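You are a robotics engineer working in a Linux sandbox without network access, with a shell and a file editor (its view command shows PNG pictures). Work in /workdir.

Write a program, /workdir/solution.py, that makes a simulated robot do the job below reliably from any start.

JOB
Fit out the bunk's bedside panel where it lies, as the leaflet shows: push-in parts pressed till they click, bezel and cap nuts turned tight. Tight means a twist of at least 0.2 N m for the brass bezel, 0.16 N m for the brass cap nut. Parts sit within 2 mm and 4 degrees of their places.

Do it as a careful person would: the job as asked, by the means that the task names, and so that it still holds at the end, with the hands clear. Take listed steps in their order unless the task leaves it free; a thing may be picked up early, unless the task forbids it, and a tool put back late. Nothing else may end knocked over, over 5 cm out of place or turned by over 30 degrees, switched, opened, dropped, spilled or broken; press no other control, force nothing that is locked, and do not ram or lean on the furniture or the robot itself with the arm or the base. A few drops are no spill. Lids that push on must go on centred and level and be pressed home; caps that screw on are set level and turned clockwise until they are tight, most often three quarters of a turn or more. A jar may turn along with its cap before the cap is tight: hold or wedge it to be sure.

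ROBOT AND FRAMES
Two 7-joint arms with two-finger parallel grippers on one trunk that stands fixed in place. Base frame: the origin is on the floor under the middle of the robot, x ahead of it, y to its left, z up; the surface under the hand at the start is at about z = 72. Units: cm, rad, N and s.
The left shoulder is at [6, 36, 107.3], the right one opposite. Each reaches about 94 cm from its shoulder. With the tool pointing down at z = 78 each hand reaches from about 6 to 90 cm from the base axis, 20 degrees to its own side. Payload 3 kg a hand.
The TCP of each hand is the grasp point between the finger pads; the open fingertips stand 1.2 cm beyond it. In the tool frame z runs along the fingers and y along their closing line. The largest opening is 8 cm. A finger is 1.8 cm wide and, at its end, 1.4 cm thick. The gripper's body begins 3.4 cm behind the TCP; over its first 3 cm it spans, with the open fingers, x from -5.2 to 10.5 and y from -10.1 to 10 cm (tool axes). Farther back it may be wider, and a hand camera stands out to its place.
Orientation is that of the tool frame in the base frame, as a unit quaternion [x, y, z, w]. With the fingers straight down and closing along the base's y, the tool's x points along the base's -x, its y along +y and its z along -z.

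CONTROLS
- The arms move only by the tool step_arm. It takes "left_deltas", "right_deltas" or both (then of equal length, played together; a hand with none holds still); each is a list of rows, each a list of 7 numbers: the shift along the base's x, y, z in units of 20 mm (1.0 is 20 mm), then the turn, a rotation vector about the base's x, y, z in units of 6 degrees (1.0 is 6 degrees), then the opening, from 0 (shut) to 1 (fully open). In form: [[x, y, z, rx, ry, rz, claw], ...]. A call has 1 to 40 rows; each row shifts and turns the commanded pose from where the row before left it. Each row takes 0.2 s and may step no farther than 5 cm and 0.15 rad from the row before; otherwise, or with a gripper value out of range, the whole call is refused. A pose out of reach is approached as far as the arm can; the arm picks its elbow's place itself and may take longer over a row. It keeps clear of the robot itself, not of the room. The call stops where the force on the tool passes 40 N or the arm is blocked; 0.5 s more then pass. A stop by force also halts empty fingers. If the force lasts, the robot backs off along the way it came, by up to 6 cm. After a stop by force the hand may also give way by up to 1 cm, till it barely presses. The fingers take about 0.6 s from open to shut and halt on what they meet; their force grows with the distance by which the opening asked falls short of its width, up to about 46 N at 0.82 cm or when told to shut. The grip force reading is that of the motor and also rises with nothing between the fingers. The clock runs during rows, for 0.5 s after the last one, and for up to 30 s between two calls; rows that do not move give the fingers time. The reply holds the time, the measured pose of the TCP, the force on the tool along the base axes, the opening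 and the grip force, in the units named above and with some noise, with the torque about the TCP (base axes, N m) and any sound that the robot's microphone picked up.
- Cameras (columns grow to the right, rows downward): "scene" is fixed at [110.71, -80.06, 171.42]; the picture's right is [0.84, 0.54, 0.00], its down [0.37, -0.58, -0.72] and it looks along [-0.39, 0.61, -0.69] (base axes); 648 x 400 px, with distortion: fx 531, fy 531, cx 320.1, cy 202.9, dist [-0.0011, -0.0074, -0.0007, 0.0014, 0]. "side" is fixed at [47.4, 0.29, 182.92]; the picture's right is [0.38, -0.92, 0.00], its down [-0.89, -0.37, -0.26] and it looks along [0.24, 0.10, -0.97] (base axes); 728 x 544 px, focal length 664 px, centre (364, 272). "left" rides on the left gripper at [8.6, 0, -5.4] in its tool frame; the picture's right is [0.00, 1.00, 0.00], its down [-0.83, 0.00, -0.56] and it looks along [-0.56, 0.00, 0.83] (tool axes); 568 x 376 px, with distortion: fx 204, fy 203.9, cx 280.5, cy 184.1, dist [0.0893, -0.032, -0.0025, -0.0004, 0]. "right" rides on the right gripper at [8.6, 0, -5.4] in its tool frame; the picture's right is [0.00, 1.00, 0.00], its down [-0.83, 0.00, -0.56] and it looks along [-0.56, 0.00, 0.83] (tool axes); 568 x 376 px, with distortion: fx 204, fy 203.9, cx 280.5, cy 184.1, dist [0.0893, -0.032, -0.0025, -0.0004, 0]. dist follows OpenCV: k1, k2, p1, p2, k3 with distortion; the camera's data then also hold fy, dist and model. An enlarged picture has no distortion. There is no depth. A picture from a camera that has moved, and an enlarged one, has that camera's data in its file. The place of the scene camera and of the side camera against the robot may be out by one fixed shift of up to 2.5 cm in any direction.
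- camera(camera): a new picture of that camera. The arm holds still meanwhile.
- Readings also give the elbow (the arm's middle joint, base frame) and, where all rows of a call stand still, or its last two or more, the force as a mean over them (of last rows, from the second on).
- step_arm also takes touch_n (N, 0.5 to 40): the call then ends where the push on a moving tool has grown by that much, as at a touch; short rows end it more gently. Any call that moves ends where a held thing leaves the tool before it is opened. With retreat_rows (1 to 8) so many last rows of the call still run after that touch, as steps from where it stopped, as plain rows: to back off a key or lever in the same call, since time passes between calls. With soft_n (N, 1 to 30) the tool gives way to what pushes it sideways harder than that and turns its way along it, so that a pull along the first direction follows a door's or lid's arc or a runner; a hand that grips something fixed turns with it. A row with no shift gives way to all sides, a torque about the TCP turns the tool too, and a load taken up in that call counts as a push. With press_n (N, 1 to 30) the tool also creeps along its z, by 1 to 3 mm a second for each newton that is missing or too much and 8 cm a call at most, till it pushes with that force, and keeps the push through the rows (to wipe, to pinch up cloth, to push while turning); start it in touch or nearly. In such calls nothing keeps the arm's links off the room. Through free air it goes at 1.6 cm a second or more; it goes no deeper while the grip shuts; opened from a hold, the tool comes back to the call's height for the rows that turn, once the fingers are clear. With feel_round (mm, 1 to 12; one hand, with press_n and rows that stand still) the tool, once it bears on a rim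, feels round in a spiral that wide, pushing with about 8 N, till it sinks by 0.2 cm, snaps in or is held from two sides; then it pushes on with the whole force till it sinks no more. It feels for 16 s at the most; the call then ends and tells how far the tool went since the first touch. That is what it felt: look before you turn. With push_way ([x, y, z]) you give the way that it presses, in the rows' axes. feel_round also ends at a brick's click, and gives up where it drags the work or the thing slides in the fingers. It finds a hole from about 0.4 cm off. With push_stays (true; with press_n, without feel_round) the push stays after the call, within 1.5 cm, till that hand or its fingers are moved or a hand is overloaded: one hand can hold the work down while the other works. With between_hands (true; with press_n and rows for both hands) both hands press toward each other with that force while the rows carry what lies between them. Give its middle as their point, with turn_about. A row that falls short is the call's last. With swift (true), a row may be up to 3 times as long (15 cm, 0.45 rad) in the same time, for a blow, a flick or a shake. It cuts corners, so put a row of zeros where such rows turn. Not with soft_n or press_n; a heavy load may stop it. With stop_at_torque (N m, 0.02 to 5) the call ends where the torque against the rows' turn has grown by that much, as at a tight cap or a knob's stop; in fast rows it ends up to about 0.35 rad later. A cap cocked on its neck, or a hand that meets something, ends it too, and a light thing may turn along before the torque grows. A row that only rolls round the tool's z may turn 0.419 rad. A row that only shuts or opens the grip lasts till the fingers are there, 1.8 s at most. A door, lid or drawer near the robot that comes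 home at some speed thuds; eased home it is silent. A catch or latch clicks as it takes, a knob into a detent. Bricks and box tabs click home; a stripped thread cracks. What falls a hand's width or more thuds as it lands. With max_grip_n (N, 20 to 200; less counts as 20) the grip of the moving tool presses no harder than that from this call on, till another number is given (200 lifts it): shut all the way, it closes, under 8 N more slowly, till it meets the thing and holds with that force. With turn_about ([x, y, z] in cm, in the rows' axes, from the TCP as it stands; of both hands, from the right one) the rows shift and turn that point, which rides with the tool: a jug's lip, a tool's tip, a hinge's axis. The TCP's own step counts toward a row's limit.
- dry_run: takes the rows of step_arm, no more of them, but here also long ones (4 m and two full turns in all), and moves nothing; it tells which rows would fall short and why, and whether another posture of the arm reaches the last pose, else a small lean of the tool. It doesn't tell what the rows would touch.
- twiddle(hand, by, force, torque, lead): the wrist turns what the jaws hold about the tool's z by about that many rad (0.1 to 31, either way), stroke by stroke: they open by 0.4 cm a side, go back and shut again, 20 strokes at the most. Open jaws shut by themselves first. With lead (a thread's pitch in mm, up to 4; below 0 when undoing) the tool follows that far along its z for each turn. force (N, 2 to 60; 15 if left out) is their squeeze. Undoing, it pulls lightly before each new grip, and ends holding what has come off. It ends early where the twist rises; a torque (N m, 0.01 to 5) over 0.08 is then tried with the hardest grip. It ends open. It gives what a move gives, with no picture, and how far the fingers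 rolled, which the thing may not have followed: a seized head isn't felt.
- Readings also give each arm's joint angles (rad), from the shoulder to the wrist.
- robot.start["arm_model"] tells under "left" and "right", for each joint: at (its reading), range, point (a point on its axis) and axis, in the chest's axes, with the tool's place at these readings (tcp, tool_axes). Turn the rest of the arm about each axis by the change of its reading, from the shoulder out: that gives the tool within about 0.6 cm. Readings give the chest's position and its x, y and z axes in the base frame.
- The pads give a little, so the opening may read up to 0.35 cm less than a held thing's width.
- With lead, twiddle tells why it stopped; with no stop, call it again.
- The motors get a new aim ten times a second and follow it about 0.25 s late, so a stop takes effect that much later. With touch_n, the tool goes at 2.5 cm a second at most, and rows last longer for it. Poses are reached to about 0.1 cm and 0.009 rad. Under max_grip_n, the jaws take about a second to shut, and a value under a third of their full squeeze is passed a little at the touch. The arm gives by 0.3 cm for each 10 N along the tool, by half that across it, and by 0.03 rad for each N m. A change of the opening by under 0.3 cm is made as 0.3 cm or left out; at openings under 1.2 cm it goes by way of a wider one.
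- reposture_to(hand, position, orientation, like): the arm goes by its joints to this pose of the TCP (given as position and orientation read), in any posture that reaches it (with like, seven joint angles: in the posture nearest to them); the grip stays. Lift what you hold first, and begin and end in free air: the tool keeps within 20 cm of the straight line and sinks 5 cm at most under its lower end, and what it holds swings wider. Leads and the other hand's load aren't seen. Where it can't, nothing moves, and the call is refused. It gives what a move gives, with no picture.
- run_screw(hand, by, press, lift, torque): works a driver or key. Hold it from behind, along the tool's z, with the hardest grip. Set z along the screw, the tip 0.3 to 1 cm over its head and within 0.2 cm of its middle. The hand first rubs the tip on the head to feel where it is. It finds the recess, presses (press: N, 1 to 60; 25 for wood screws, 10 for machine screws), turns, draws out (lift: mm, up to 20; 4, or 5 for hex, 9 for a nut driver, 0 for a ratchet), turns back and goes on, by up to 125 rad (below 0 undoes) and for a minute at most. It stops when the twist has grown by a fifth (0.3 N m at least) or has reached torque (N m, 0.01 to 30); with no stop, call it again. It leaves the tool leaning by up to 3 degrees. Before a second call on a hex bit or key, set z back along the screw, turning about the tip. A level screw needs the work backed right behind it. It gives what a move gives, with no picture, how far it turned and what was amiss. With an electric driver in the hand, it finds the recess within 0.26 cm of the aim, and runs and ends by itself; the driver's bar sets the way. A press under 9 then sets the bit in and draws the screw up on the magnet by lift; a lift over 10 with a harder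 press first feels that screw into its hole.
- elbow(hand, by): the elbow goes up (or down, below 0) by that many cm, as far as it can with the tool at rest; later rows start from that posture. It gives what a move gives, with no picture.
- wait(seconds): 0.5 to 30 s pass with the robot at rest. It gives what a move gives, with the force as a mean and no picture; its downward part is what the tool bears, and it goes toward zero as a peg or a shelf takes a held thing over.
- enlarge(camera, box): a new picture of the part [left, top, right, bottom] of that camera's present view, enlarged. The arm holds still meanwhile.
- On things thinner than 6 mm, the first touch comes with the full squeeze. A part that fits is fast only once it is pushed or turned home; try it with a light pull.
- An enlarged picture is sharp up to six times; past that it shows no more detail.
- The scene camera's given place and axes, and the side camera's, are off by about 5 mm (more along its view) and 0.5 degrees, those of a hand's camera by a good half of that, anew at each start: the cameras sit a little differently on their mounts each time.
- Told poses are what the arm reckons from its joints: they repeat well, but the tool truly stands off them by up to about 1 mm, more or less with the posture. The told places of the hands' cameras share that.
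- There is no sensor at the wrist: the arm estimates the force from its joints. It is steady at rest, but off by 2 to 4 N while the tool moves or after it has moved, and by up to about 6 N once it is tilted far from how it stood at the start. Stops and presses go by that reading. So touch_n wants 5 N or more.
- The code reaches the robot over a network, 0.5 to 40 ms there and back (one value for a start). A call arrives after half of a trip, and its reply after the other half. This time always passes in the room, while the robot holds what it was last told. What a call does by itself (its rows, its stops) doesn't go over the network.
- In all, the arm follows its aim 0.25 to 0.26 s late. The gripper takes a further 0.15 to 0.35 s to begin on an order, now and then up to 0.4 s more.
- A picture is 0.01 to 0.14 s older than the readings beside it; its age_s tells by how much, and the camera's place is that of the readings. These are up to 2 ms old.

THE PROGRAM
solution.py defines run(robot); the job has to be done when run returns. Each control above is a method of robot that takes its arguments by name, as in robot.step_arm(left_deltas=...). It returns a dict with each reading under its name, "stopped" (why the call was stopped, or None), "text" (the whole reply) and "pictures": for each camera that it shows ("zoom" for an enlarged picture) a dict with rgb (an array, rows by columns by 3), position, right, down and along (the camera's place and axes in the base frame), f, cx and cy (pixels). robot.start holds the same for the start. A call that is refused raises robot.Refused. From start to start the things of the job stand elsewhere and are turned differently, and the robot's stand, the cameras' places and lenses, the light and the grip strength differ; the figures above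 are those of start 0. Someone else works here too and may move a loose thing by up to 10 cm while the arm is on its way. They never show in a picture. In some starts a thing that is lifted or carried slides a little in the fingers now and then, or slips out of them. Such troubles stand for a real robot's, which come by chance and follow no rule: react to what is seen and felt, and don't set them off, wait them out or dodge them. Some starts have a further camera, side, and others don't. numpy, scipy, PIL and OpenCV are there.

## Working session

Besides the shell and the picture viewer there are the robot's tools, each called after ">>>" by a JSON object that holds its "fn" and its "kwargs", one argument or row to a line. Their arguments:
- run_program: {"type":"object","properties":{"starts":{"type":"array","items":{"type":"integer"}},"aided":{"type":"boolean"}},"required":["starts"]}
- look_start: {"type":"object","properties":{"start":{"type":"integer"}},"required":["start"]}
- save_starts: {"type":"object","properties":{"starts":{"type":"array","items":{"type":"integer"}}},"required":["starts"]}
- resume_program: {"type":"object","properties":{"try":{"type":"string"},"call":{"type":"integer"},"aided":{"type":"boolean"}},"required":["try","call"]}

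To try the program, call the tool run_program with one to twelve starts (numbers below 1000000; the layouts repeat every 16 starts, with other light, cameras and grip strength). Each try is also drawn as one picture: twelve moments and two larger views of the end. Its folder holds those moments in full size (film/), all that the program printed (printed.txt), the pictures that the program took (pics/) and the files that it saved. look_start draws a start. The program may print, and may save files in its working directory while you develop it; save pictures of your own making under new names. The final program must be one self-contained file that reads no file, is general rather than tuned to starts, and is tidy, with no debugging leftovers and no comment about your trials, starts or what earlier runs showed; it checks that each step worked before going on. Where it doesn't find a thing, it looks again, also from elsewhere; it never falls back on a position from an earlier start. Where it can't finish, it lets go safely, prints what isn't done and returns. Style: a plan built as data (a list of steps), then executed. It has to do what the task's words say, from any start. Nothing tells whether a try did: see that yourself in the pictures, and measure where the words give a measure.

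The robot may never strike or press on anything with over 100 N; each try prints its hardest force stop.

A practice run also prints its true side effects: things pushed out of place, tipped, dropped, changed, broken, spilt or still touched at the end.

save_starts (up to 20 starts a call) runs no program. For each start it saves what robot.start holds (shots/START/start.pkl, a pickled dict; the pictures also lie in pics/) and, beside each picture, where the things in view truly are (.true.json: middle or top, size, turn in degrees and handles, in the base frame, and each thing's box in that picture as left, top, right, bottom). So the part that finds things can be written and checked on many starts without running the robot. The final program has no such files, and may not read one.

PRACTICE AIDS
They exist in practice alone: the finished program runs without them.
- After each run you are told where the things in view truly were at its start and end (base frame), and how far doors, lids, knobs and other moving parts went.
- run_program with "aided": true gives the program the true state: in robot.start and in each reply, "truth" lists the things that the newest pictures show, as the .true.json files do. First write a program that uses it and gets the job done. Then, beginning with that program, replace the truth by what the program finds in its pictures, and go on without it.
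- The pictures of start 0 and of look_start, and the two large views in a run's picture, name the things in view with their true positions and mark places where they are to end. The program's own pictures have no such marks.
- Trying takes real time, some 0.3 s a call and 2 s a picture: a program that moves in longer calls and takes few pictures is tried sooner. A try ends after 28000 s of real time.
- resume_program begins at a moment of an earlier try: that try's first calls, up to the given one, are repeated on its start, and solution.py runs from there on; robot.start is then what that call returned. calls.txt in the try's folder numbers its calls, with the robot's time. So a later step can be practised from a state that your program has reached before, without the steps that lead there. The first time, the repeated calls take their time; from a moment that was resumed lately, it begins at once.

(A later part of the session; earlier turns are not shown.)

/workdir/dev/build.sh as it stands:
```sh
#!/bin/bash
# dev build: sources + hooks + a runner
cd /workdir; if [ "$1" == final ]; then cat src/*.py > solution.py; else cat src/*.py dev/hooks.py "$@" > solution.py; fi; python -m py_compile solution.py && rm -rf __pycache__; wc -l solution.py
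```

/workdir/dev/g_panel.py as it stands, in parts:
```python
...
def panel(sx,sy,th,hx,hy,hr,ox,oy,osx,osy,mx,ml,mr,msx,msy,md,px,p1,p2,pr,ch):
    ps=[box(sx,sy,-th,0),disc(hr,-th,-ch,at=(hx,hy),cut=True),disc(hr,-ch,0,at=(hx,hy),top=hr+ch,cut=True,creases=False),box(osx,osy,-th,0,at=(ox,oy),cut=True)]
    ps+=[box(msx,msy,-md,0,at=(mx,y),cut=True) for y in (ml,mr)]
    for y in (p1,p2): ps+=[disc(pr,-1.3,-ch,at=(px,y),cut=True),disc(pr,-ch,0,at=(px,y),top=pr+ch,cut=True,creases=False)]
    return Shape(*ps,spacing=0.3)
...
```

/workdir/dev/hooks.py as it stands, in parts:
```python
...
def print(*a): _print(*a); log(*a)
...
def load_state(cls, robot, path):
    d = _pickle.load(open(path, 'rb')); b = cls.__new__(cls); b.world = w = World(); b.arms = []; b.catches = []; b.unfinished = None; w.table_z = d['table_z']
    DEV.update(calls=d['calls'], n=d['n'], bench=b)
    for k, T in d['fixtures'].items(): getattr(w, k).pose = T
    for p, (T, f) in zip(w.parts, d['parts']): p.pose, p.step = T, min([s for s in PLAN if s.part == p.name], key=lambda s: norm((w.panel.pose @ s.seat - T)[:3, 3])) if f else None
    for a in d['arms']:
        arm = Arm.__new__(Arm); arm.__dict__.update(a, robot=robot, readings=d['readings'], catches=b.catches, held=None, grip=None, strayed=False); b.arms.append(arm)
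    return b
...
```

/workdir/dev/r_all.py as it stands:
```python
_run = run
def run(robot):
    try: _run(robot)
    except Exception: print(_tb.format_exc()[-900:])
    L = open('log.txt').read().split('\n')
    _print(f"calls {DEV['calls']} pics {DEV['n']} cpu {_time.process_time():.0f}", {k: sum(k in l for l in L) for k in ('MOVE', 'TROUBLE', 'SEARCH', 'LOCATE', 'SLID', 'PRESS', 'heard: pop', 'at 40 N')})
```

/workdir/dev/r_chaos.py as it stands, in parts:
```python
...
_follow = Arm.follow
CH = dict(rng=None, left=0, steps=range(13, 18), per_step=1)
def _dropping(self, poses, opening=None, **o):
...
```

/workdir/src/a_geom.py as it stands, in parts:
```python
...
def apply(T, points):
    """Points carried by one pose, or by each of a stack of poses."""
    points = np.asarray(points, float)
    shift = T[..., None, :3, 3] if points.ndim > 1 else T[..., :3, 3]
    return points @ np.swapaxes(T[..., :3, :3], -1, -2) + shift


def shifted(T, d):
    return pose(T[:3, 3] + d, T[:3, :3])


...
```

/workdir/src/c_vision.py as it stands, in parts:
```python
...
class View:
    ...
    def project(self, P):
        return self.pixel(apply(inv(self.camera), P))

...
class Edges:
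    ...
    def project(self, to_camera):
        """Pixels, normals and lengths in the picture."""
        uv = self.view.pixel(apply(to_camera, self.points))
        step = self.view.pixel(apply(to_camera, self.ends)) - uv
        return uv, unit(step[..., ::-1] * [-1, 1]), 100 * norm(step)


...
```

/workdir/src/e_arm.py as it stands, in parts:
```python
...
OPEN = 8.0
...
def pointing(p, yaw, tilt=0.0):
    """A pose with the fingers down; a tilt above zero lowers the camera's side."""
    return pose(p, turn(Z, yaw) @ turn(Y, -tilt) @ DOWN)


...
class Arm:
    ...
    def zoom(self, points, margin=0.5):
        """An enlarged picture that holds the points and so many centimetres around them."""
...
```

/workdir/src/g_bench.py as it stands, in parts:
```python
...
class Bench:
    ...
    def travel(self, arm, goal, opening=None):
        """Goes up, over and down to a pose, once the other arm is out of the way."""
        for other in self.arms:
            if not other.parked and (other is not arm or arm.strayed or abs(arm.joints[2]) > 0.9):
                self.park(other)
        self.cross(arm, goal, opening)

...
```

```bash
cd /workdir && cat dev/seg.sh; for s in 50 58; do echo == $s; awk '/STATE s12 /{f=1} /STATE s13 /{f=0} f' runs/034_start$s/log.txt | cut -c1-200 | tail -32; done
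```

```text
#!/bin/bash
# seg.sh run 'pattern' before after [width]: the log round the first match
n=$(grep -n -m1 "$2" runs/$1/log.txt | cut -d: -f1); sed -n "$((n-$3>0?n-$3:1)),$((n+$4))p" runs/$1/log.txt | sed "s/ M\[[^]]*\]//; s/'push_way': \[0, 0, -1\]//; s/  */ /g; s/the commanded pose.*//" | cut -c1-${5:-220}
== 50
   #502 984s l step5 {'touch_n': 10} -> [83.4  41.01 75.85] y-90.0 t0.1 r0.1 w2.00 F[ 1.2 -0.6  1.2] M[0.07 0.18 0.01] 
   #503 986s l step4 {'max_grip_n': 20} -> [83.4  40.98 75.86] y-90.0 t-0.2 r-0.2 w0.99 F[1.  0.6 0.7] M[ 0.01  0.33 -0.02] 
   #504 987s l step2  -> [83.4  40.96 78.39] y-90.0 t-0.1 r-0.2 w0.99 F[1.4 0.4 0.3] M[0.14 0.33 0.09] 
   #505 988s l step2  -> [83.37 41.   80.45] y-90.0 t-0.1 r-0.2 w0.99 F[ 1.4  0.  -1. ] M[0.22 0.22 0.11] 
   #506 992s l step14  -> [63.25 14.07 88.44] y-90.0 t0.2 r0.0 w0.99 F[ 1.4 -1.  -0.1] M[0.24 0.26 0.08] 
   #507 993s l step2  -> [63.25 14.04 86.37] y-90.0 t0.2 r0.0 w0.99 F[ 1.6  0.6 -0.7] M[0.06 0.26 0.03] 
   #508 v126 l zoom1.2 
      fit ['ledge board'] views[126] shift[-0.   -0.    0.03] turn[-0.08 -0.17 -0.02] q0.69 len678 
      fit ['ledge board'] views[126] shift[-0.05  0.    0.14] turn[-0.    0.71 -0.11] q0.78 len676 
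      fit ['panel', 'mounting frame'] views[126] shift[-0.1   0.07 -0.  ] turn[-0.    0.    0.02] q0.80 len2605 
   #509 994s l step2  -> [63.08 14.14 84.33] y-90.0 t-0.2 r-0.3 w0.99 F[ 1.6  0.2 -0.3] M[0.26 0.29 0.05] 
   #510 v127 l zoom1.3 
      fit ['ledge board'] views[127] shift[-0.05 -0.01  0.02] turn[ 0.09 -0.03 -0.14] q0.71 len683 
      fit ['ledge board'] views[127] shift[-0.02 -0.01  0.14] turn[ 0.02  0.84 -0.16] q0.75 len691 
      fit ['panel', 'mounting frame'] views[127] shift[-0.04  0.02 -0.  ] turn[0.   0.   0.07] q0.78 len2510 
   #511 996s l step2  -> [63.21 14.21 83.96] y-90.0 t-0.5 r0.2 w0.99 F[ 1.8  0.4 -0.1] M[0.09 0.32 0.01] 
   #512 999s l step15 {'touch_n': 8} -> [63.15 14.18 78.78] y-90.0 t-0.5 r0.2 w0.99 F[ 4.7 -0.4  0.7] M[0.14 0.23 0.12] 
      entered [-8.84  5.1   0.08] tilt0.3 room True home [63.11 14.19 78.68] y-90.0 t-0.2 r-0.0
   #513 1000s l step2 {'max_grip_n': 200} -> [63.12 14.19 78.7 ] y-90.0 t-0.1 r0.1 w0.99 F[5.1 0.6 0.6] M[0.12 0.18 0.09] 
   #514 1002s l step6 {'press_n': 3, 'push_way': [0, 0, -1], 'soft_n': 3} -> [63.16 14.17 78.56] y-90.0 t-0.2 r0.1 w0.99 F[2.3 1.7 2.8] M[0.1 0.1 0. ] 
      let go at [-8.83  5.07 -0.13] tilt0.1
   #515 1004s l step3  -> [63.16 14.17 78.56] y-90.0 t-0.2 r0.0 w2.00 F[0.1 0.3 0.2] M[0.21 0.07 0.05] 
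   #516 1005s l step3  -> [63.07 14.2  82.27] y-90.0 t-0.2 r0.0 w2.00 F[ 0.7  0.  -0.1] M[0.14 0.15 0.09] 
   #517 1006s l step2  -> [63.08 14.21 84.28] y-90.0 t-0.2 r0.0 w2.00 F[ 2.3  0.  -0.3] M[0.21 0.26 0.07] 
   #518 1007s l step2  -> [63.08 14.21 84.28] y-90.0 t-0.2 r0.0 w7.98 F[ 2.2 -0.1 -0.3] M[0.21 0.27 0.08] 
   #519 1011s l step15  -> [66.21 11.55 83.49] y-0.1 t11.9 r-0.1 w7.98 F[ 1.1 -0.4  0.8] M[0.29 0.3  0.05] 
   #520 v128 l zoom1.2 
      fit ['panel', 'mounting frame'] views[128] shift[-0.04 -0.03 -0.01] turn[-0.    0.    0.04] q0.65 len4297 
      fit ['ledge board'] views[128] shift[-0.01  0.   -0.19] turn[ 0.17  0.19 -0.01] q0.91 len946 
      fit ['ledge board'] views[128] shift[-0.02  0.04 -0.05] turn[0.6  1.22 0.3 ] q0.96 len955 
      seated True [-8.75  5.    0.  ] tilt0.0 []
FITTED True
== 58
   #480 956s l step2  -> [83.42 30.92 78.39] y-90.0 t-0.2 r0.0 w1.01 F[ 0.6 -2.2  0.5] M[0.13 0.03 0.01] 
   #481 957s l step2  -> [83.36 30.87 80.43] y-90.0 t-0.2 r-0.1 w1.01 F[ 1.  -1.4  0.5] M[ 0.2   0.2  -0.04] 
   #482 960s l step14  -> [63.25  3.92 88.42] y-90.0 t-0.2 r0.0 w1.01 F[ 1.3 -0.2  0.3] M[0.02 0.18 0.11] 
   #483 961s l step2  -> [63.3   3.94 86.43] y-90.0 t0.2 r0.2 w1.01 F[ 0.3 -1.1 -0.7] M[0.01 0.12 0.  ] 
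   #484 v121 l zoom1.2 
      fit ['ledge board'] views[121] shift[-0.01  0.02  0.01] turn[0.06 0.07 0.01] q0.73 len675 
      fit ['ledge board'] views[121] shift[-0.12  0.02  0.01] turn[ 0.16 -0.35 -0.05] q0.79 len668 
      fit ['panel', 'mounting frame'] views[121] shift[-0.05  0.08  0.  ] turn[ 0.   -0.    0.02] q0.85 len2603 
   #485 963s l step2  -> [63.09  3.99 84.17] y-90.0 t0.2 r0.2 w1.01 F[ 0.1 -0.5  0.2] M[0.02 0.03 0.11] 
   #486 v122 l zoom1.2 
      fit ['ledge board'] views[122] shift[-0.03 -0.01 -0.01] turn[-0.01  0.13  0.04] q0.76 len683 
      fit ['ledge board'] views[122] shift[ 0.   -0.01  0.03] turn[-0.04  0.76  0.03] q0.77 len689 
      fit ['panel', 'mounting frame'] views[122] shift[-0.03  0.01  0.  ] turn[ 0.    0.   -0.01] q0.84 len2538 
   #487 964s l step2  -> [63.21  4.08 83.92] y-90.0 t0.2 r0.2 w1.01 F[-1.4 -1.3  1. ] M[ 0.12 -0.03  0.19] 
   #488 966s l step15 {'touch_n': 8} -> [63.18  4.06 83.43] y-90.0 t0.1 r-0.1 w1.01 F[ 0.7 -1.   0.2] M[0.04 0.09 0.  ] stopped in row 4 (left hand): TOUCH; 
   #489 968s l step8 {'press_n': 8, 'push_way': [0, 0, -1], 'soft_n': 3} -> [63.17  4.06 82.07] y-90.0 t0.1 r-0.1 w1.01 F[ 1.6 -0.2  1.7] M[0.03 0.26 0.29] 
   #490 976s l step4 {'press_n': 10, 'feel_round': 3, 'push_way': [0, 0, -1]} -> [63.12  4.09 78.5 ] y-89.8 t0.4 r0.2 w1.01 F[ 3.5 -0.5  1.4] M[-0.12  0.18 -0.01] the left tool went since the first to
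      entered [-8.84  5.1  -0.09] tilt0.3 room True home [63.15  4.06 78.6 ] y-89.9 t0.2 r0.1
   #491 977s l step2 {'max_grip_n': 200} -> [63.11  4.09 78.5 ] y-89.9 t0.4 r0.2 w1.01 F[2.  0.1 1.5] M[-0.23  0.18  0.01] 
   #492 978s l step6 {'press_n': 3, 'push_way': [0, 0, -1], 'soft_n': 3} -> [63.12  4.09 78.5 ] y-89.9 t0.4 r0.2 w1.01 F[ 2.1 -0.2  1.8] M[-0.04  0.18  0.08] 
      let go at [-8.85  5.1  -0.09] tilt0.3
   #493 980s l step3  -> [63.1   4.09 78.44] y-89.9 t0.4 r0.2 w1.99 F[ 0.8 -0.2  1.4] M[-0.05  0.07  0.16] 
   #494 981s l step3  -> [63.09  4.08 82.55] y-89.9 t0.4 r0.2 w1.99 F[ 0.8 -0.8  0.3] M[ 0.1   0.05 -0.14] 
   #495 982s l step2  -> [63.05  4.1  84.45] y-89.9 t0.4 r0.2 w1.99 F[ 1.1 -1.1  0.6] M[ 0.05  0.07 -0.1 ] 
   #496 984s l step2  -> [63.05  4.09 84.46] y-89.9 t0.4 r0.2 w7.98 F[ 1.1 -1.2  0.6] M[ 0.06  0.08 -0.09] 
   #497 987s l step15  -> [66.24  1.64 83.62] y0.3 t11.9 r-0.1 w7.98 F[ 0.1 -0.4  1. ] M[ 0.   -0.03  0.  ] 
   #498 v123 l zoom1.2 
      fit ['panel', 'mounting frame'] views[123] shift[-0.04  0.09 -0.  ] turn[0.   0.   0.02] q0.85 len4184 
      fit ['ledge board'] views[123] shift[ 0.    0.   -0.14] turn[0.   0.86 0.05] q0.91 len973 
      fit ['ledge board'] views[123] shift[-0.02  0.03 -0.02] turn[0.33 2.19 0.19] q0.96 len965 
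      seated True [-8.75  5.    0.  ] tilt0.0 []
FITTED True
```

```bash
cd /workdir && ls runs/034_start50/film | head -30 | tr '\n' ' '; python - <<'E'
import json,glob
f=sorted(glob.glob('shots/*/pics/*scene*.true.json')+glob.glob('shots/*/*scene*.true.json'))[0]
print(f)
d=json.load(open(f))
for t in (d if isinstance(d,list) else d.get('things',d)):
    if any(k in str(t) for k in ('board','bracket','bar')): print(t)
E
for s in 50 48 53 56; do echo == $s; awk '/STATE s13 /{f=1} f' runs/034_start$s/log.txt | grep -E "fit \['panel'|^STATE|MOVE" | cut -c1-110 | awk '/STATE/{print; next} /MOVE/{next} {printf "%s ", substr($0, index($0,"shift"), 19)}' | sed 's/shift//g'; done
```

```text
00_0s.png 01_40s.png 02_92s.png 03_142s.png 04_235s.png 05_342s.png 06_552s.png 07_760s.png 08_973s.png 09_1196s.png 10_1618s.png 11_1803s.png shots/0/pics/000_scene.true.json
{'name': 'ledge board', 'centre': [83.4, 38.5, 74.9], 'size': [19.3, 1.0, 5.0], 'yaw': -90.0, 'tilt': 0, 'foot_top_z': [72.4, 77.4], 'box': [451, 143, 483, 191]}
{'name': 'book bar', 'centre': [56.7, 7.1, 72.5], 'size': [22.4, 1.8, 1.0], 'yaw': 81.0, 'tilt': 0, 'foot_top_z': [72.0, 73.0], 'box': [296, 181, 356, 229]}
{'name': 'left ledge bracket', 'centre': [75.9, 43.5, 76.7], 'size': [1.8, 6.5, 8.4], 'yaw': -90.0, 'tilt': 0, 'foot_top_z': [72.5, 80.9], 'box': [437, 134, 463, 158]}
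{'name': 'right ledge bracket', 'centre': [75.9, 33.5, 76.7], 'size': [1.8, 6.5, 8.4], 'yaw': -90.0, 'tilt': 0, 'foot_top_z': [72.5, 80.9], 'box': [423, 152, 449, 177]}
== 50
STATE s13 after call 520
[-0.04  0.07   [-0.02  0.02   [-0.07  0.02 - STATE s14 after call 547
[-0.01  0.08 - [0.02 0.01 0.  [-0.1  -0.03 - STATE s15 after call 594
[-0.03 -0.01   [0.06 0.06 0.  [-0.09 -0.01   STATE s16 after call 638
[-0.07  0.03   [-0.    0.03   [-0.1   0.06   STATE s17 after call 702
[0.01 0.04 0.  [0.01 0.03 0.  [-0.09  0.04   STATE s18 after call 771
== 48
STATE s13 after call 535
[-0.12 -0.06 - [-0.02 -0.02 - [-0.09  0.     STATE s14 after call 563
[-0.14  0.07 - [ 0.01 -0.01 - [-0.06  0.03 - STATE s15 after call 589
[-0.02  0.01 - [-0.03  0.02 - [-0.09 -0.02 - STATE s16 after call 632
[-0.05 -0.02 - [-0.01 -0.03 - [-0.05  0.     STATE s17 after call 694
[-0.08  0.03 - [-0.   -0.05 - [-0.08 -0.01 - STATE s18 after call 758
== 53
STATE s13 after call 484
[-0.01  0.12   [-0.07 -0.03   [-0.04 -0.04   STATE s14 after call 510
[-0.19  0.13   [ 0.02 -0.02 - [-0.13  0.11   STATE s15 after call 536
[-0.09  0.13   [-0.   -0.02 - [0.06 0.01 0.  STATE s16 after call 580
[-0.11  0.07   [-0.03  0.05   [-0.1  0.1  0. STATE s17 after call 644
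[ 0.01 -0.11   [ 0.03 -0.05   [ 0.08 -0.1    STATE s18 after call 713
== 56
STATE s13 after call 573
[-0.07 -0.15   [0.01 0.02 0.  [-0.02 -0.01 - STATE s14 after call 599
[-0.03 -0.13   [-0.01  0.03 - [-0.07 -0.14   STATE s15 after call 643
[-0.05  0.02   [ 0.01 -0.05 - [ 0.02 -0.02 - STATE s16 after call 686
[-0.08  0.01   [ 0.   -0.04 - [-0.06  0.06 - STATE s17 after call 729
[-0.03 -0.     [-0.07 -0.01   [-0.07  0.01   STATE s18 after call 794
```

```bash
cd /workdir && cat src/g_bench.py
```

```text
# ------------------------------------------------- going about and looking

# Where a hand looks from: x, y towards its own side, z, its yaw towards its own side, and its tilt.
PARKED, PARKED_JOINTS = (56, 62, 98, -30, 0), [-0.48, 0.17, 0, 2.1, 0, 0.86, -1.0]
OVERVIEW = [(70, 45, 100, 0, -15), (70, 20, 100, 0, -15)]
LOOKOUTS = [OVERVIEW + [(68, -2, 98, 0, -15)],
            [(74, 8, 93, -90, -15), (74, 35, 93, -90, -15), (60, 60, 96, 0, -15)],
            [(58, 30, 92, 0, -15), (58, 2, 92, 0, -15), (72, 20, 95, 90, -20)]]
# How a hand looks at a spot: its yaw from the shoulder's bearing towards its own side, its tilt, and how much higher.
CLOSE_LOOKS = [(0, -15, 0), (-80, -10, 0), (70, -10, 0)]
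ALL_ROUND = [(70, 15, 2), (0, -15, 6), (-60, 10, 0), (-125, -10, 4)]


class Bench:
    """The two arms and what they know of the things before them."""

    def __init__(self, robot):
        readings = dict(robot.start)
        self.catches = []  # for each catch that was heard lately: whether it took or let go
        self.arms = [Arm(robot, readings, self.catches, name) for name in ("left", "right")]
        self.world = World()
        self.unfinished = None  # the move that a trouble has broken off

    def travel(self, arm, goal, opening=None):
        """Goes up, over and down to a pose, once the other arm is out of the way."""
        for other in self.arms:
            if not other.parked and (other is not arm or arm.strayed or abs(arm.joints[2]) > 0.9):
                self.park(other)
        self.cross(arm, goal, opening)

    def cross(self, arm, goal, opening=None):
        start = arm.pose
        way = Heights(self.world, [arm.held]).cruise(arm, [start, *arm.way(start, goal, 3.0)])
        up, over = way[0], way[-1]
        if up[2, 3] > start[2, 3] + 0.15:
            self.reach(arm, up)
        self.reach(arm, over, opening, way)
        if opening is not None and abs(arm.opening - opening) > 0.4:
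            arm.stay(2, opening)
        if over[2, 3] > goal[2, 3] + 0.15:
            self.reach(arm, goal)

    @staticmethod
    def reach(arm, goal, opening=None, via=()):
        """Moves to a pose in free air, straight or by way of others, and makes sure that it got there."""
        for way in (via, ()):
            reply = arm.follow([*way, goal], opening) if way else arm.go(goal, opening, stride=3.0)
            off = inv(goal) @ arm.pose
            if reply["stopped"]:
                raise Trouble(f"the {arm.name} arm was stopped: {reply['stopped']}")
            if norm(off[:3, 3]) < 0.5 and norm(rotvec(off[:3, :3])) < 0.05:
                return
        arm.strayed = True
        raise Trouble(f"the {arm.name} arm fell short of a pose")

    def park(self, arm):
        """Takes an arm out of the way, and brings its joints back if they have strayed."""
        goal = arm.lookout(*PARKED)
        if arm.strayed:
            arm.go(raised(arm.pose, max(goal[2, 3] - arm.pose[2, 3], 0)))
        else:
            self.cross(arm, goal, None if arm.held else OPEN)
        if arm.strayed or abs(arm.joints[2]) > 0.3 or arm.joints[1] < 0:
            with suppress(Trouble):
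                arm.call("reposture_to", hand=arm.name, position=goal[:3, 3].tolist(),
                         orientation=Rotation.from_matrix(goal[:3, :3]).as_quat().tolist(), like=PARKED_JOINTS)
        arm.parked, arm.strayed = norm(arm.pose[:3, 3] - goal[:3, 3]) < 5, False

    def nearest_arm(self, spot):
        return min(self.arms, key=lambda arm: norm(arm.shoulder - spot))

    @property
    def busy_first(self):
        return sorted(self.arms, key=lambda arm: arm.parked)

    def look_from(self, arm, lookout):
        self.travel(arm, lookout, OPEN)
        return arm.wide()

    def survey(self):
        """Finds the panel, gauges the cameras on it, and finds everything else."""
        world, views = self.world, []
        for arm in self.arms:
            views += [self.look_from(arm, arm.lookout(*at)) for at in OVERVIEW]
            table = grid(spread(55, 90, 1), arm.side * spread(10, 60, 1), [world.table_z])
            seen = views[-2].project(table[views[-2].sees(table, [])])
            arm.table_rgb = np.median(sample(views[-2].levels[0], seen[None])[0], 0)
        inner = views[1::2]
        world.set_panel(self.find_fixture(inner, world.panel, PANEL_HEIGHT, (64, 80), (-28, 28), 30))
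        gauged = {arm: self.gauge_camera(arm, [view for view in views if view.arm is arm]) for arm in self.arms[::-1]}
        twist = sum(twist for twist, _ in gauged.values()) / 2
        world.set_panel(world.panel.pose @ motion(twist))
        views = [view for _, own in gauged.values() for view in own]
        y = world.panel.pose[1, 3]
        for body, xs, ys, most in ((world.leaflet, (86, 106), (y - 14, y + 14), 27),
                                   (world.rack, (64, 90), (y + 24, y + 44), 15),
                                   (world.block, (64, 90), (y - 44, y - 22), 15)):
            body.pose = self.find_fixture(views, body, 0, xs, ys, most)
        world.rack.colour = "black"  # from now on the wooden parts in it count by themselves
        for name, slot in RACK_SLOTS.items():
            world.loose(name)[0].pose = world.rack.pose @ slot
        for arm in self.arms:
            for at in OVERVIEW[::-1]:
                self.take_stock(self.look_from(arm, arm.lookout(*at)), steepest=50)
        self.gauge_fixture(world.block)

    def look_round(self, spot, points, margin):
        """Enlarged pictures of some points from three sides."""
        arm, views = self.nearest_arm(spot), []
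        for at in arm.lookouts(spot, spot[2] + 13, CLOSE_LOOKS):
            self.travel(arm, at, OPEN)
            views.append(arm.zoom(points, margin))
        return views

    def gauge_fixture(self, body):
        """Corrects the pose of a thing on the table."""
        views = self.look_round(body.middle, apply(body.pose, body.shape.corners), 1.5)
        for shift, degrees in ((0.6, 5), (0.15, 1.5)):
            body.pose = settle_lying(views, body, self.world.bodies([body]), shift, degrees, 0.02, 0.02).move @ body.pose

    def find_fixture(self, views, body, z, xs, ys, most_yaw):
        """Searches a region of the table for a large thing, by its colour and then by its edges."""
        world, spot = self.world, np.array([np.mean(xs), np.mean(ys), self.world.table_z])
        views = sorted(views, key=lambda view: norm(view.project(spot) - view.centre))[:4]
        scans = [Scan(view, world) for view in views]
        found = body.at(find_large(scans, body, world.table_z + z, xs, ys, (-most_yaw, most_yaw)))
        return settle_lying(views, found, world.bodies(), 0.5, 2.0, 0.02, 0.02).move @ found.pose

    def gauge_camera(self, arm, views):
        """Fits a camera's mount to views of the panel from all round; gives the panel's correction and the views."""
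        panel = self.world.panel
        lookouts = arm.lookouts(panel.pose[:3, 3] - 2 * X, panel.pose[2, 3] + 15, ALL_ROUND)
        views = views + [self.look_from(arm, at) for at in lookouts]
        seen = panel.at(panel.pose)
        for _ in range(2):
            sigma = np.r_[twist_spread(0.5, (0.02, 0.02, 1)), twist_spread(0.25, 0.3)]
            fit = Fitter(views, [seen], [], seen.pose, sigma).best()
            seen.pose, arm.mount = fit.move @ seen.pose, arm.mount @ motion(fit.twist[6:])
        if fit.quality < 0.5:
            raise Trouble("the panel was not found")
        change = inv(panel.pose) @ seen.pose
        return np.r_[change[:3, 3], rotvec(change[:3, :3])], views

    def take_stock(self, view, steepest=70):
        """Forgets the parts that a wide view shows to be gone, and looks closely at what it cannot explain.

        Gives the patches that are still unexplained then.
        """
        world, arm = self.world, view.arm
        scan = Scan(view, world)
        for part in world.loose():
            if part.pose is not None and part is not arm.held and scan.shows(part) is False:
                part.forget()
        tried, riddles = [], []
        while missing := [part for part in world.loose() if part.pose is None]:
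            blobs = [blob for blob in Scan(view, world).blobs({part.colour for part in missing})
                     if angle_between(blob.middle - view.eye, -Z) < steepest
                     and all(hue != blob.hue or norm(blob.middle - spot) > 1.5 for hue, spot in tried)]
            if not blobs:
                break
            tried.append((blobs[0].hue, blobs[0].middle))
            close = Scan(arm.zoom(blobs[0].behind, 1.5), world)
            blob = min((blob for blob in close.blobs({part.colour for part in missing}) if blob.hue == blobs[0].hue),
                       key=lambda blob: norm(blob.middle - blobs[0].middle) - np.sqrt(blob.area), default=None)
            match = blob and identify(close, blob, {part.name for part in world.loose()})
            for part in [part for part in missing if match and match.good and part.name == match.name][:1]:
                part.pose = match.pose
                break
            else:
                riddles.append(blobs[0])
        return riddles

    def examine(self, part, spot):
        """Looks from three sides for a part that may lie or lean in any way near a spot."""
        views = self.look_round(spot, spot[None], part.shape.radius + 3)
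        hints = [T for T in (part.pose, part.former) if T is not None and norm(part.at(T).middle - spot) < 7]
        part.forget()
        match = Search([Scan(view, self.world) for view in views], part, spot, Heights(self.world)).best(*hints)
        if match.quality > 0.45 and match.cover > 0.1:
            part.pose, part.examined = match.pose, True

    def find(self, parts):
        """Those of some parts whose place is known; if none, looks round where they were and all over the table."""
        lookouts = [(arm, at) for part in parts if part.last_seen is not None
                    for arm in [self.nearest_arm(part.last_seen)] for at in arm.lookouts(part.last_seen, 93, CLOSE_LOOKS)]
        lookouts += [(arm, arm.lookout(*at)) for group in LOOKOUTS for arm in self.busy_first for at in group]
        spots = []
        for arm, at in lookouts:
            if all(part.pose is None for part in parts):
                view = self.look_from(arm, at)
                for blob in self.take_stock(view):
                    spot = view.on_level(blob.uv, blob.middle[2] + 1.2).mean(0)
                    if (all(part.pose is None for part in parts) and SPEAKS[parts[0].colour][blob.hue] == 1
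                            and blob.area > 0.7 * parts[0].shape.radius and all(norm(spot - old) > 3 for old in spots)):
                        spots.append(spot)
                        self.examine(parts[0], spot)
        if all(part.pose is None for part in parts):
            raise DeadEnd(f"the {parts[0].name} is nowhere to be seen")
        return [part for part in parts if part.pose is not None]
```

```bash
cd /workdir && awk '/STATE s14 /{f=1} f' runs/034_start53/log.txt | grep -E " v[0-9]+ |^STATE|seated" | cut -c1-60 | tr '\n' ';' | sed 's/  */ /g'; cat dev/show.py
```

```text
STATE s14 after call 510; #513 v125 r zoom5.6 ; #516 v126 r zoom5.1 ; #523 v127 r zoom3.0 ; #525 v128 r zoom3.4 ; #536 v129 r zoom4.1 ; seated True [-4.75 15. 6. ] tilt0.0 [];STATE s15 after call 536; #538 v130 r zoom6.0 ; #541 v131 r zoom5.3 ; #549 v132 r zoom3.8 ; #557 v133 r zoom5.6 ; #560 v134 r zoom5.1 ; #567 v135 r zoom2.9 ; #569 v136 r zoom3.3 ; #580 v137 r zoom4.3 ; seated True [-4.75 -5. 6. ] tilt0.0 [];STATE s16 after call 580; #582 v138 r zoom5.2 ; #585 v139 r zoom4.3 ; #593 v140 r zoom3.2 ; #601 v141 r zoom3.7 ; #604 v142 r zoom3.0 ; #611 v143 r zoom1.6 ; #613 v144 r zoom1.9 ; #622 v145 r zoom4.8 ; #625 v146 r zoom3.9 ; #632 v147 r zoom2.5 ; #634 v148 r zoom2.8 ; #644 v149 r zoom3.6 ; seated True [ -6.2 -10. -1.4] tilt0.0 [True];STATE s17 after call 644; #646 v150 r zoom5.2 ; #649 v151 r zoom4.2 ; #657 v152 r zoom3.2 ; #665 v153 r zoom3.7 ; #668 v154 r zoom3.0 ; #675 v155 r zoom1.6 ; #677 v156 r zoom1.9 ; #690 v157 r zoom4.9 ; #693 v158 r zoom3.8 ; #700 v159 r zoom2.5 ; #702 v160 r zoom2.8 ; #713 v161 r zoom3.6 ; seated True [ -6.2 -15. -1.4] tilt0.0 [True];STATE s18 after call 713;"""python show.py run cols n n n ... : saved views with the believed world drawn in"""
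from lib import *
ims=[]
for a in sys.argv[3:]:
    run,n=(a.split(':') if ':' in a else (sys.argv[1],a)); raw=n.endswith('r'); n=int(n.rstrip('r'))
    v,w=load_view(run,n); ims.append(overlay(v,[] if raw else w.bodies()))
sheet(ims,'/tmp/a.png',int(sys.argv[2]))
```

```bash
cd /workdir/dev && python show.py 034_start53 2 127r 129r 135r 137r
```

```text
(no output)
```

View /tmp/a.png

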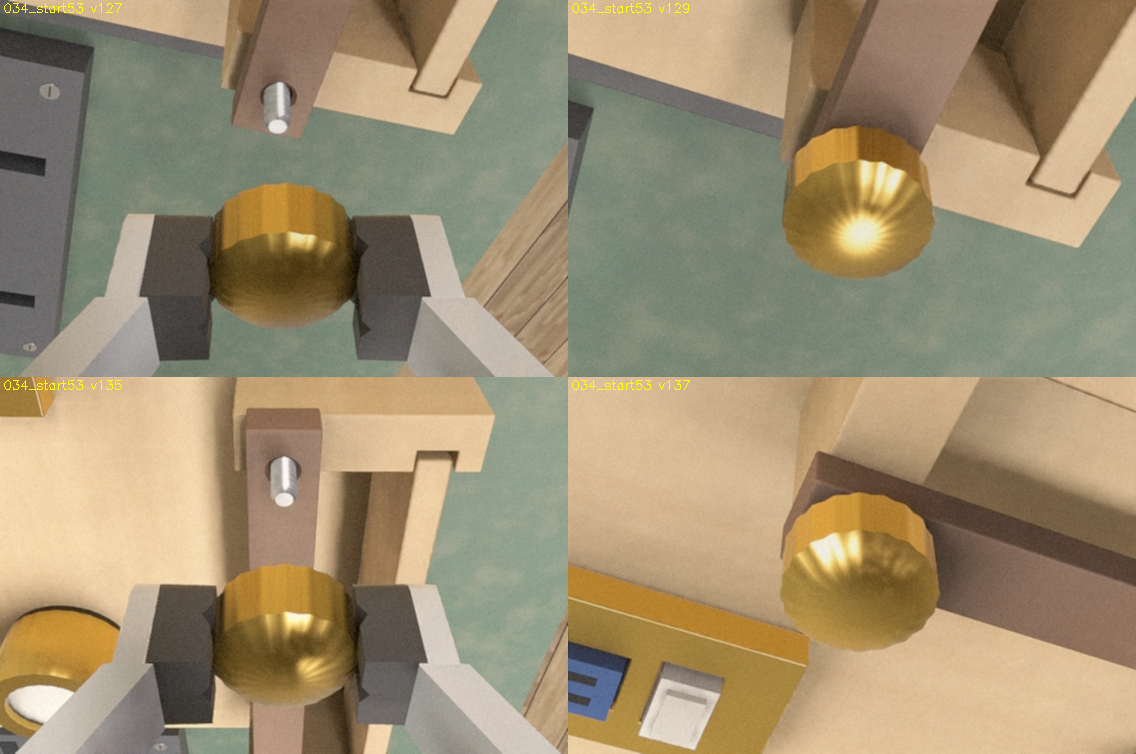

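```bash
cd /workdir && cat > dev/r_tmp.py <<'E'
def run(robot):
    b = load_state(Assembly, robot, '/workdir/runs/034_start53/s18.state'); w = b.world
    arm = b.arms[1]
    for y in (14.7, -4.7):
        spot = apply(w.panel.pose, (-8.75, y, 5.0))
        tool = pointing(spot + [8.6, 0, 5.5], 0, -20)
        eye = (tool @ arm.mount)[:3, 3]
        tool = shifted(tool, (spot - eye) * [1, 1, 0])
        b.travel(arm, tool, OPEN)
        v = arm.zoom(spot[None], 1.2)
        P = apply(w.panel.pose, np.array([(-8.75, y, 5.0), (-8.75, y + 1, 5.0)]))
        print(v.number, v.eye - spot, v.project(P))
E
dev/build.sh dev/r_tmp.py dev/r_all.py
```

```text
2443 solution.py
```

>>> {"fn": "resume_program", "kwargs": {
  "try": "034_start53",
  "call": 713
}}

```text
start 53: the program ran to its end; ended at 1705 s after 3 calls; force stops 1, the hardest at 40 N; side effects: none; picture: runs/035_start53/film.png
truly, at the start (base frame, cm): opal lens middle [61.5, 20.7, 72.6], turned -71.0 degrees; ledge board middle [83.4, 23.5, 74.9], turned -90.0 degrees; book bar middle [56.4, -12.3, 72.5], turned -96.0 degrees; light can middle [92.1, 17.8, 73.9], turned 33.0 degrees; lamp module middle [69.6, 38.2, 73.4], turned 156.0 degrees; brass bezel middle [82.3, 40.3, 73.5], turned 65.0 degrees; mounting frame middle [56.8, -41.1, 73.7], turned -88.0 degrees; rocker insert middle [65.3, -50.6, 72.8], turned 87.0 degrees; charging insert middle [72.5, -33.0, 73.0], turned 62.0 degrees; dimmer insert middle [59.9, -52.3, 73.2], turned 75.0 degrees; switch cover middle [74.4, -58.2, 72.6], turned 39.0 degrees; dimmer knob middle [75.1, -48.5, 72.8], turned 147.0 degrees; left ledge bracket middle [75.9, 28.5, 76.7], turned -90.0 degrees; brass cap nut middle [69.7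, -38.4, 72.9], turned 77.0 degrees; right ledge bracket middle [75.9, 18.5, 76.7], turned -90.0 degrees; brass cap nut middle [90.9, -38.2, 72.9], turned 171.0 degrees
truly, at the end (base frame, cm): opal lens middle [76.8, 2.2, 77.4], turned -127.0 degrees; ledge board middle [63.2, -3.3, 77.6], turned -90.0 degrees; book bar middle [67.2, -3.4, 80.6], turned -90.0 degrees; light can middle [76.9, 2.1, 74.6], turned 35.0 degrees; lamp module middle [76.9, 2.1, 76.1], turned 80.0 degrees; brass bezel middle [76.9, 2.1, 76.9], turned 107.0 degrees; mounting frame middle [77.4, -17.4, 74.2], turned -90.0 degrees; rocker insert middle [77.4, -14.4, 75.4], turned -90.0 degrees; charging insert middle [77.4, -17.2, 75.4], turned -90.0 degrees; dimmer insert middle [77.4, -20.3, 75.9], turned -90.0 degrees; switch cover middle [77.4, -17.4, 75.7], turned -90.0 degrees; dimmer knob middle [77.4, -20.3, 77.6], turned 162.0 degrees; left ledge bracket middle [65.2, 6.5, 78.0], turned -90.0 degrees; brass cap nut middle [67.2, 6.6, 82.0], turned 129.0 degrees; right ledge bracket middle [65.2, -13.5, 78.0], turned -90.0 degrees; brass cap nut middle [67.2, -13.5, 82.0], turned -140.0 degrees
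Traceback (most recent call last):
  File "solution.py", line 2440, in run
    try: _run(robot)
         ~~~~^^^^^^^
  File "solution.py", line 2434, in run
    b.travel(arm, tool, OPEN)
    ~~~~~~~~^^^^^^^^^^^^^^^^^
  File "solution.py", line 1659, in travel
    self.cross(arm, goal, opening)
    ~~~~~~~~~~^^^^^^^^^^^^^^^^^^^^
  File "solution.py", line 1667, in cross
    self.reach(arm, over, opening, way)
    ~~~~~~~~~~^^^^^^^^^^^^^^^^^^^^^^^^^
  File "solution.py", line 1684, in reach
    raise Trouble(f"the {arm.name} arm fell short of a pose")
<run_path>.Trouble: the right arm fell short of a pose

calls 716 pics 161 cpu 2 {'MOVE': 0, 'TROUBLE': 0, 'SEARCH': 0, 'LOCATE': 0, 'SLID': 0, 'PRESS': 0, 'heard: pop': 0, 'at 40 N': 0}
```

```bash
cd /workdir && sed -i 's/    arm = b.arms\[1\]/    pass/; s/        tool = pointing(spot + \[8.6, 0, 5.5\], 0, -20)/        arm = b.nearest_arm(spot); tool = pointing(spot + [8.6, 0, 6], 0, 0)/' dev/r_tmp.py && dev/build.sh dev/r_tmp.py dev/r_all.py
```

```text
2443 solution.py
```

>>> {"fn": "resume_program", "kwargs": {
  "try": "034_start53",
  "call": 713
}}

```text
start 53: the program ran to its end; ended at 1720 s after 7 calls; force stops 0; side effects: none; picture: runs/036_start53/film.png
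truly, at the start (base frame, cm): opal lens middle [61.5, 20.7, 72.6], turned -71.0 degrees; ledge board middle [83.4, 23.5, 74.9], turned -90.0 degrees; book bar middle [56.4, -12.3, 72.5], turned -96.0 degrees; light can middle [92.1, 17.8, 73.9], turned 33.0 degrees; lamp module middle [69.6, 38.2, 73.4], turned 156.0 degrees; brass bezel middle [82.3, 40.3, 73.5], turned 65.0 degrees; mounting frame middle [56.8, -41.1, 73.7], turned -88.0 degrees; rocker insert middle [65.3, -50.6, 72.8], turned 87.0 degrees; charging insert middle [72.5, -33.0, 73.0], turned 62.0 degrees; dimmer insert middle [59.9, -52.3, 73.2], turned 75.0 degrees; switch cover middle [74.4, -58.2, 72.6], turned 39.0 degrees; dimmer knob middle [75.1, -48.5, 72.8], turned 147.0 degrees; left ledge bracket middle [75.9, 28.5, 76.7], turned -90.0 degrees; brass cap nut middle [69.7, -38.4, 72.9], turned 77.0 degrees; right ledge bracket middle [75.9, 18.5, 76.7], turned -90.0 degrees; brass cap nut middle [90.9, -38.2, 72.9], turned 171.0 degrees
truly, at the end (base frame, cm): opal lens middle [76.8, 2.2, 77.4], turned -127.0 degrees; ledge board middle [63.2, -3.3, 77.6], turned -90.0 degrees; book bar middle [67.2, -3.4, 80.6], turned -90.0 degrees; light can middle [76.9, 2.1, 74.6], turned 35.0 degrees; brass bezel middle [76.9, 2.1, 76.9], turned 107.0 degrees; rocker insert middle [77.4, -14.4, 75.4], turned -90.0 degrees; charging insert middle [77.4, -17.2, 75.4], turned -90.0 degrees; dimmer insert middle [77.4, -20.3, 75.9], turned -90.0 degrees; switch cover middle [77.4, -17.4, 75.7], turned -90.0 degrees; dimmer knob middle [77.4, -20.3, 77.6], turned 162.0 degrees; left ledge bracket middle [65.2, 6.5, 78.0], turned -90.0 degrees; brass cap nut middle [67.2, 6.6, 82.0], turned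 129.0 degrees; right ledge bracket middle [65.2, -13.5, 78.0], turned -90.0 degrees; brass cap nut middle [67.2, -13.5, 82.0], turned -140.0 degrees; turned peg middle [65.8, -18.4, 77.1], turned -32.0 degrees; turned peg middle [65.8, -23.5, 77.1], turned 149.0 degrees
162 [-0.11  0.08 11.59] [[281.32 182.4 ]
 [413.   181.92]]
163 [-0.2  -0.06 11.98] [[283.92 180.05]
 [410.04 180.53]]
calls 720 pics 163 cpu 1 {'MOVE': 0, 'TROUBLE': 0, 'SEARCH': 0, 'LOCATE': 0, 'SLID': 0, 'PRESS': 0, 'heard: pop': 0, 'at 40 N': 0}
```

```bash
cd /workdir/dev && python show.py 036_start53 2 162r 163r
```

```text
(no output)
```

View /tmp/a.png

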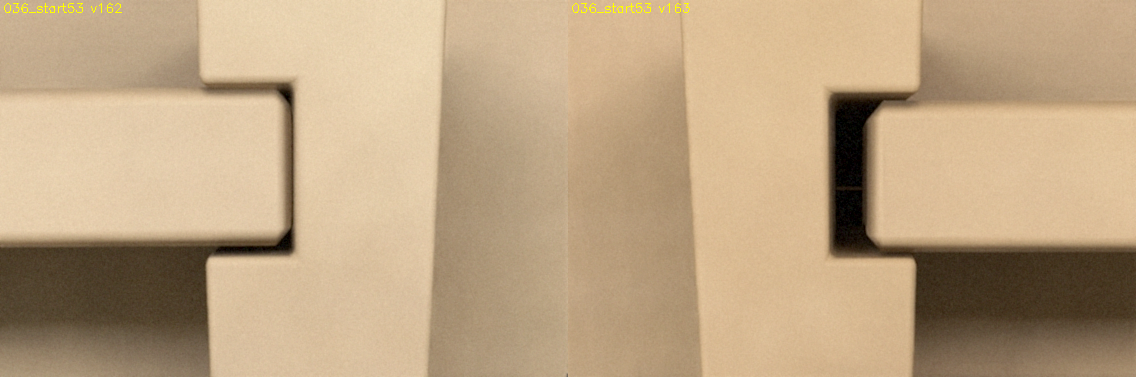

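```bash
cd /workdir && for s in 56 48 50 53 55 58 60 61; do echo == $s; grep -nE "TROUBLE|at 40 N|^ *PRESS|SLID|SEARCH" runs/034_start$s/log.txt | sed "s/ M\[[^]]*\]//; s/'push_way': \[0, 0, -1\]//; s/  */ /g" | cut -c1-150; done
```

```text
== 56
228:TROUBLE in sight : the rocker insert is not where it was
389:TROUBLE in sight : the charging insert is not where it was
914: #542 1178s l step21 {'press_n': 25, , 'soft_n': 6} -> [65.13 -3.68 79.57] y-90.0 t0.1 r0.1 w6.43 F[0.3 2.4 1. ] heard: snap|stopped in row 8 (lef
== 48
317:TROUBLE in sight : the charging insert is not where it was
695:SEARCH brass bezel
760:TROUBLE in carry : the left ledge bracket slipped out of the fingers
== 50
240:TROUBLE in sight : the rocker insert is not where it was
305:SLID rocker insert [-0.06 0.04 0.26] [0.18 1.56 0.01]
== 53
672:PRESS opal lens
1172: #707 1693s r step21 {'press_n': 25, , 'soft_n': 6} -> [ 65.93 -23.47 79.96] y-59.6 t0.1 r-0.7 w2.04 F[ 1.1 -1.3 1.8] heard: snap|stopped in row 
== 55
152:PRESS mounting frame
581:TROUBLE in carry : the opal lens slipped out of the fingers
624:TROUBLE in sight : the opal lens is not where it was
743:TROUBLE in enter : the brass bezel slipped out of the fingers
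== 58
149:PRESS mounting frame
311:SLID charging insert [-0.24 -0. 0.38] [-0.12 -8.94 0.11]
543:TROUBLE in sight : the opal lens is not where it was
== 60
124:TROUBLE in sight : the mounting frame is not where it was
== 61
335:TROUBLE in sight : the charging insert is not where it was
828: #477 976s l step9 {'press_n': 20, , 'soft_n': 6} -> [65.18 -8.26 79.63] y-90.0 t-0.7 r0.1 w6.44 F[ 5.2 -5.9 -3.2] heard: snap|stopped in row 7 (l
1097: #629 1562s r step21 {'press_n': 25, , 'soft_n': 6} -> [ 65.83 -13.26 79.96] y104.8 t0.2 r0.3 w2.05 F[ 0.2 -0.8 0.4] heard: snap|stopped in row 4
```

```bash
cd /workdir && cp runs/034_start56/solution.py /tmp/sol034.py; sed -i 's/per_step=1/per_step=2/; s/steps=range(13, 18)/steps=range(14, 18)/' dev/r_chaos.py && grep -n "^CH" dev/r_chaos.py && dev/build.sh dev/r_chaos.py dev/r_all.py
```

```text
3:CH = dict(rng=None, left=0, steps=range(14, 18), per_step=2)
2453 solution.py
```

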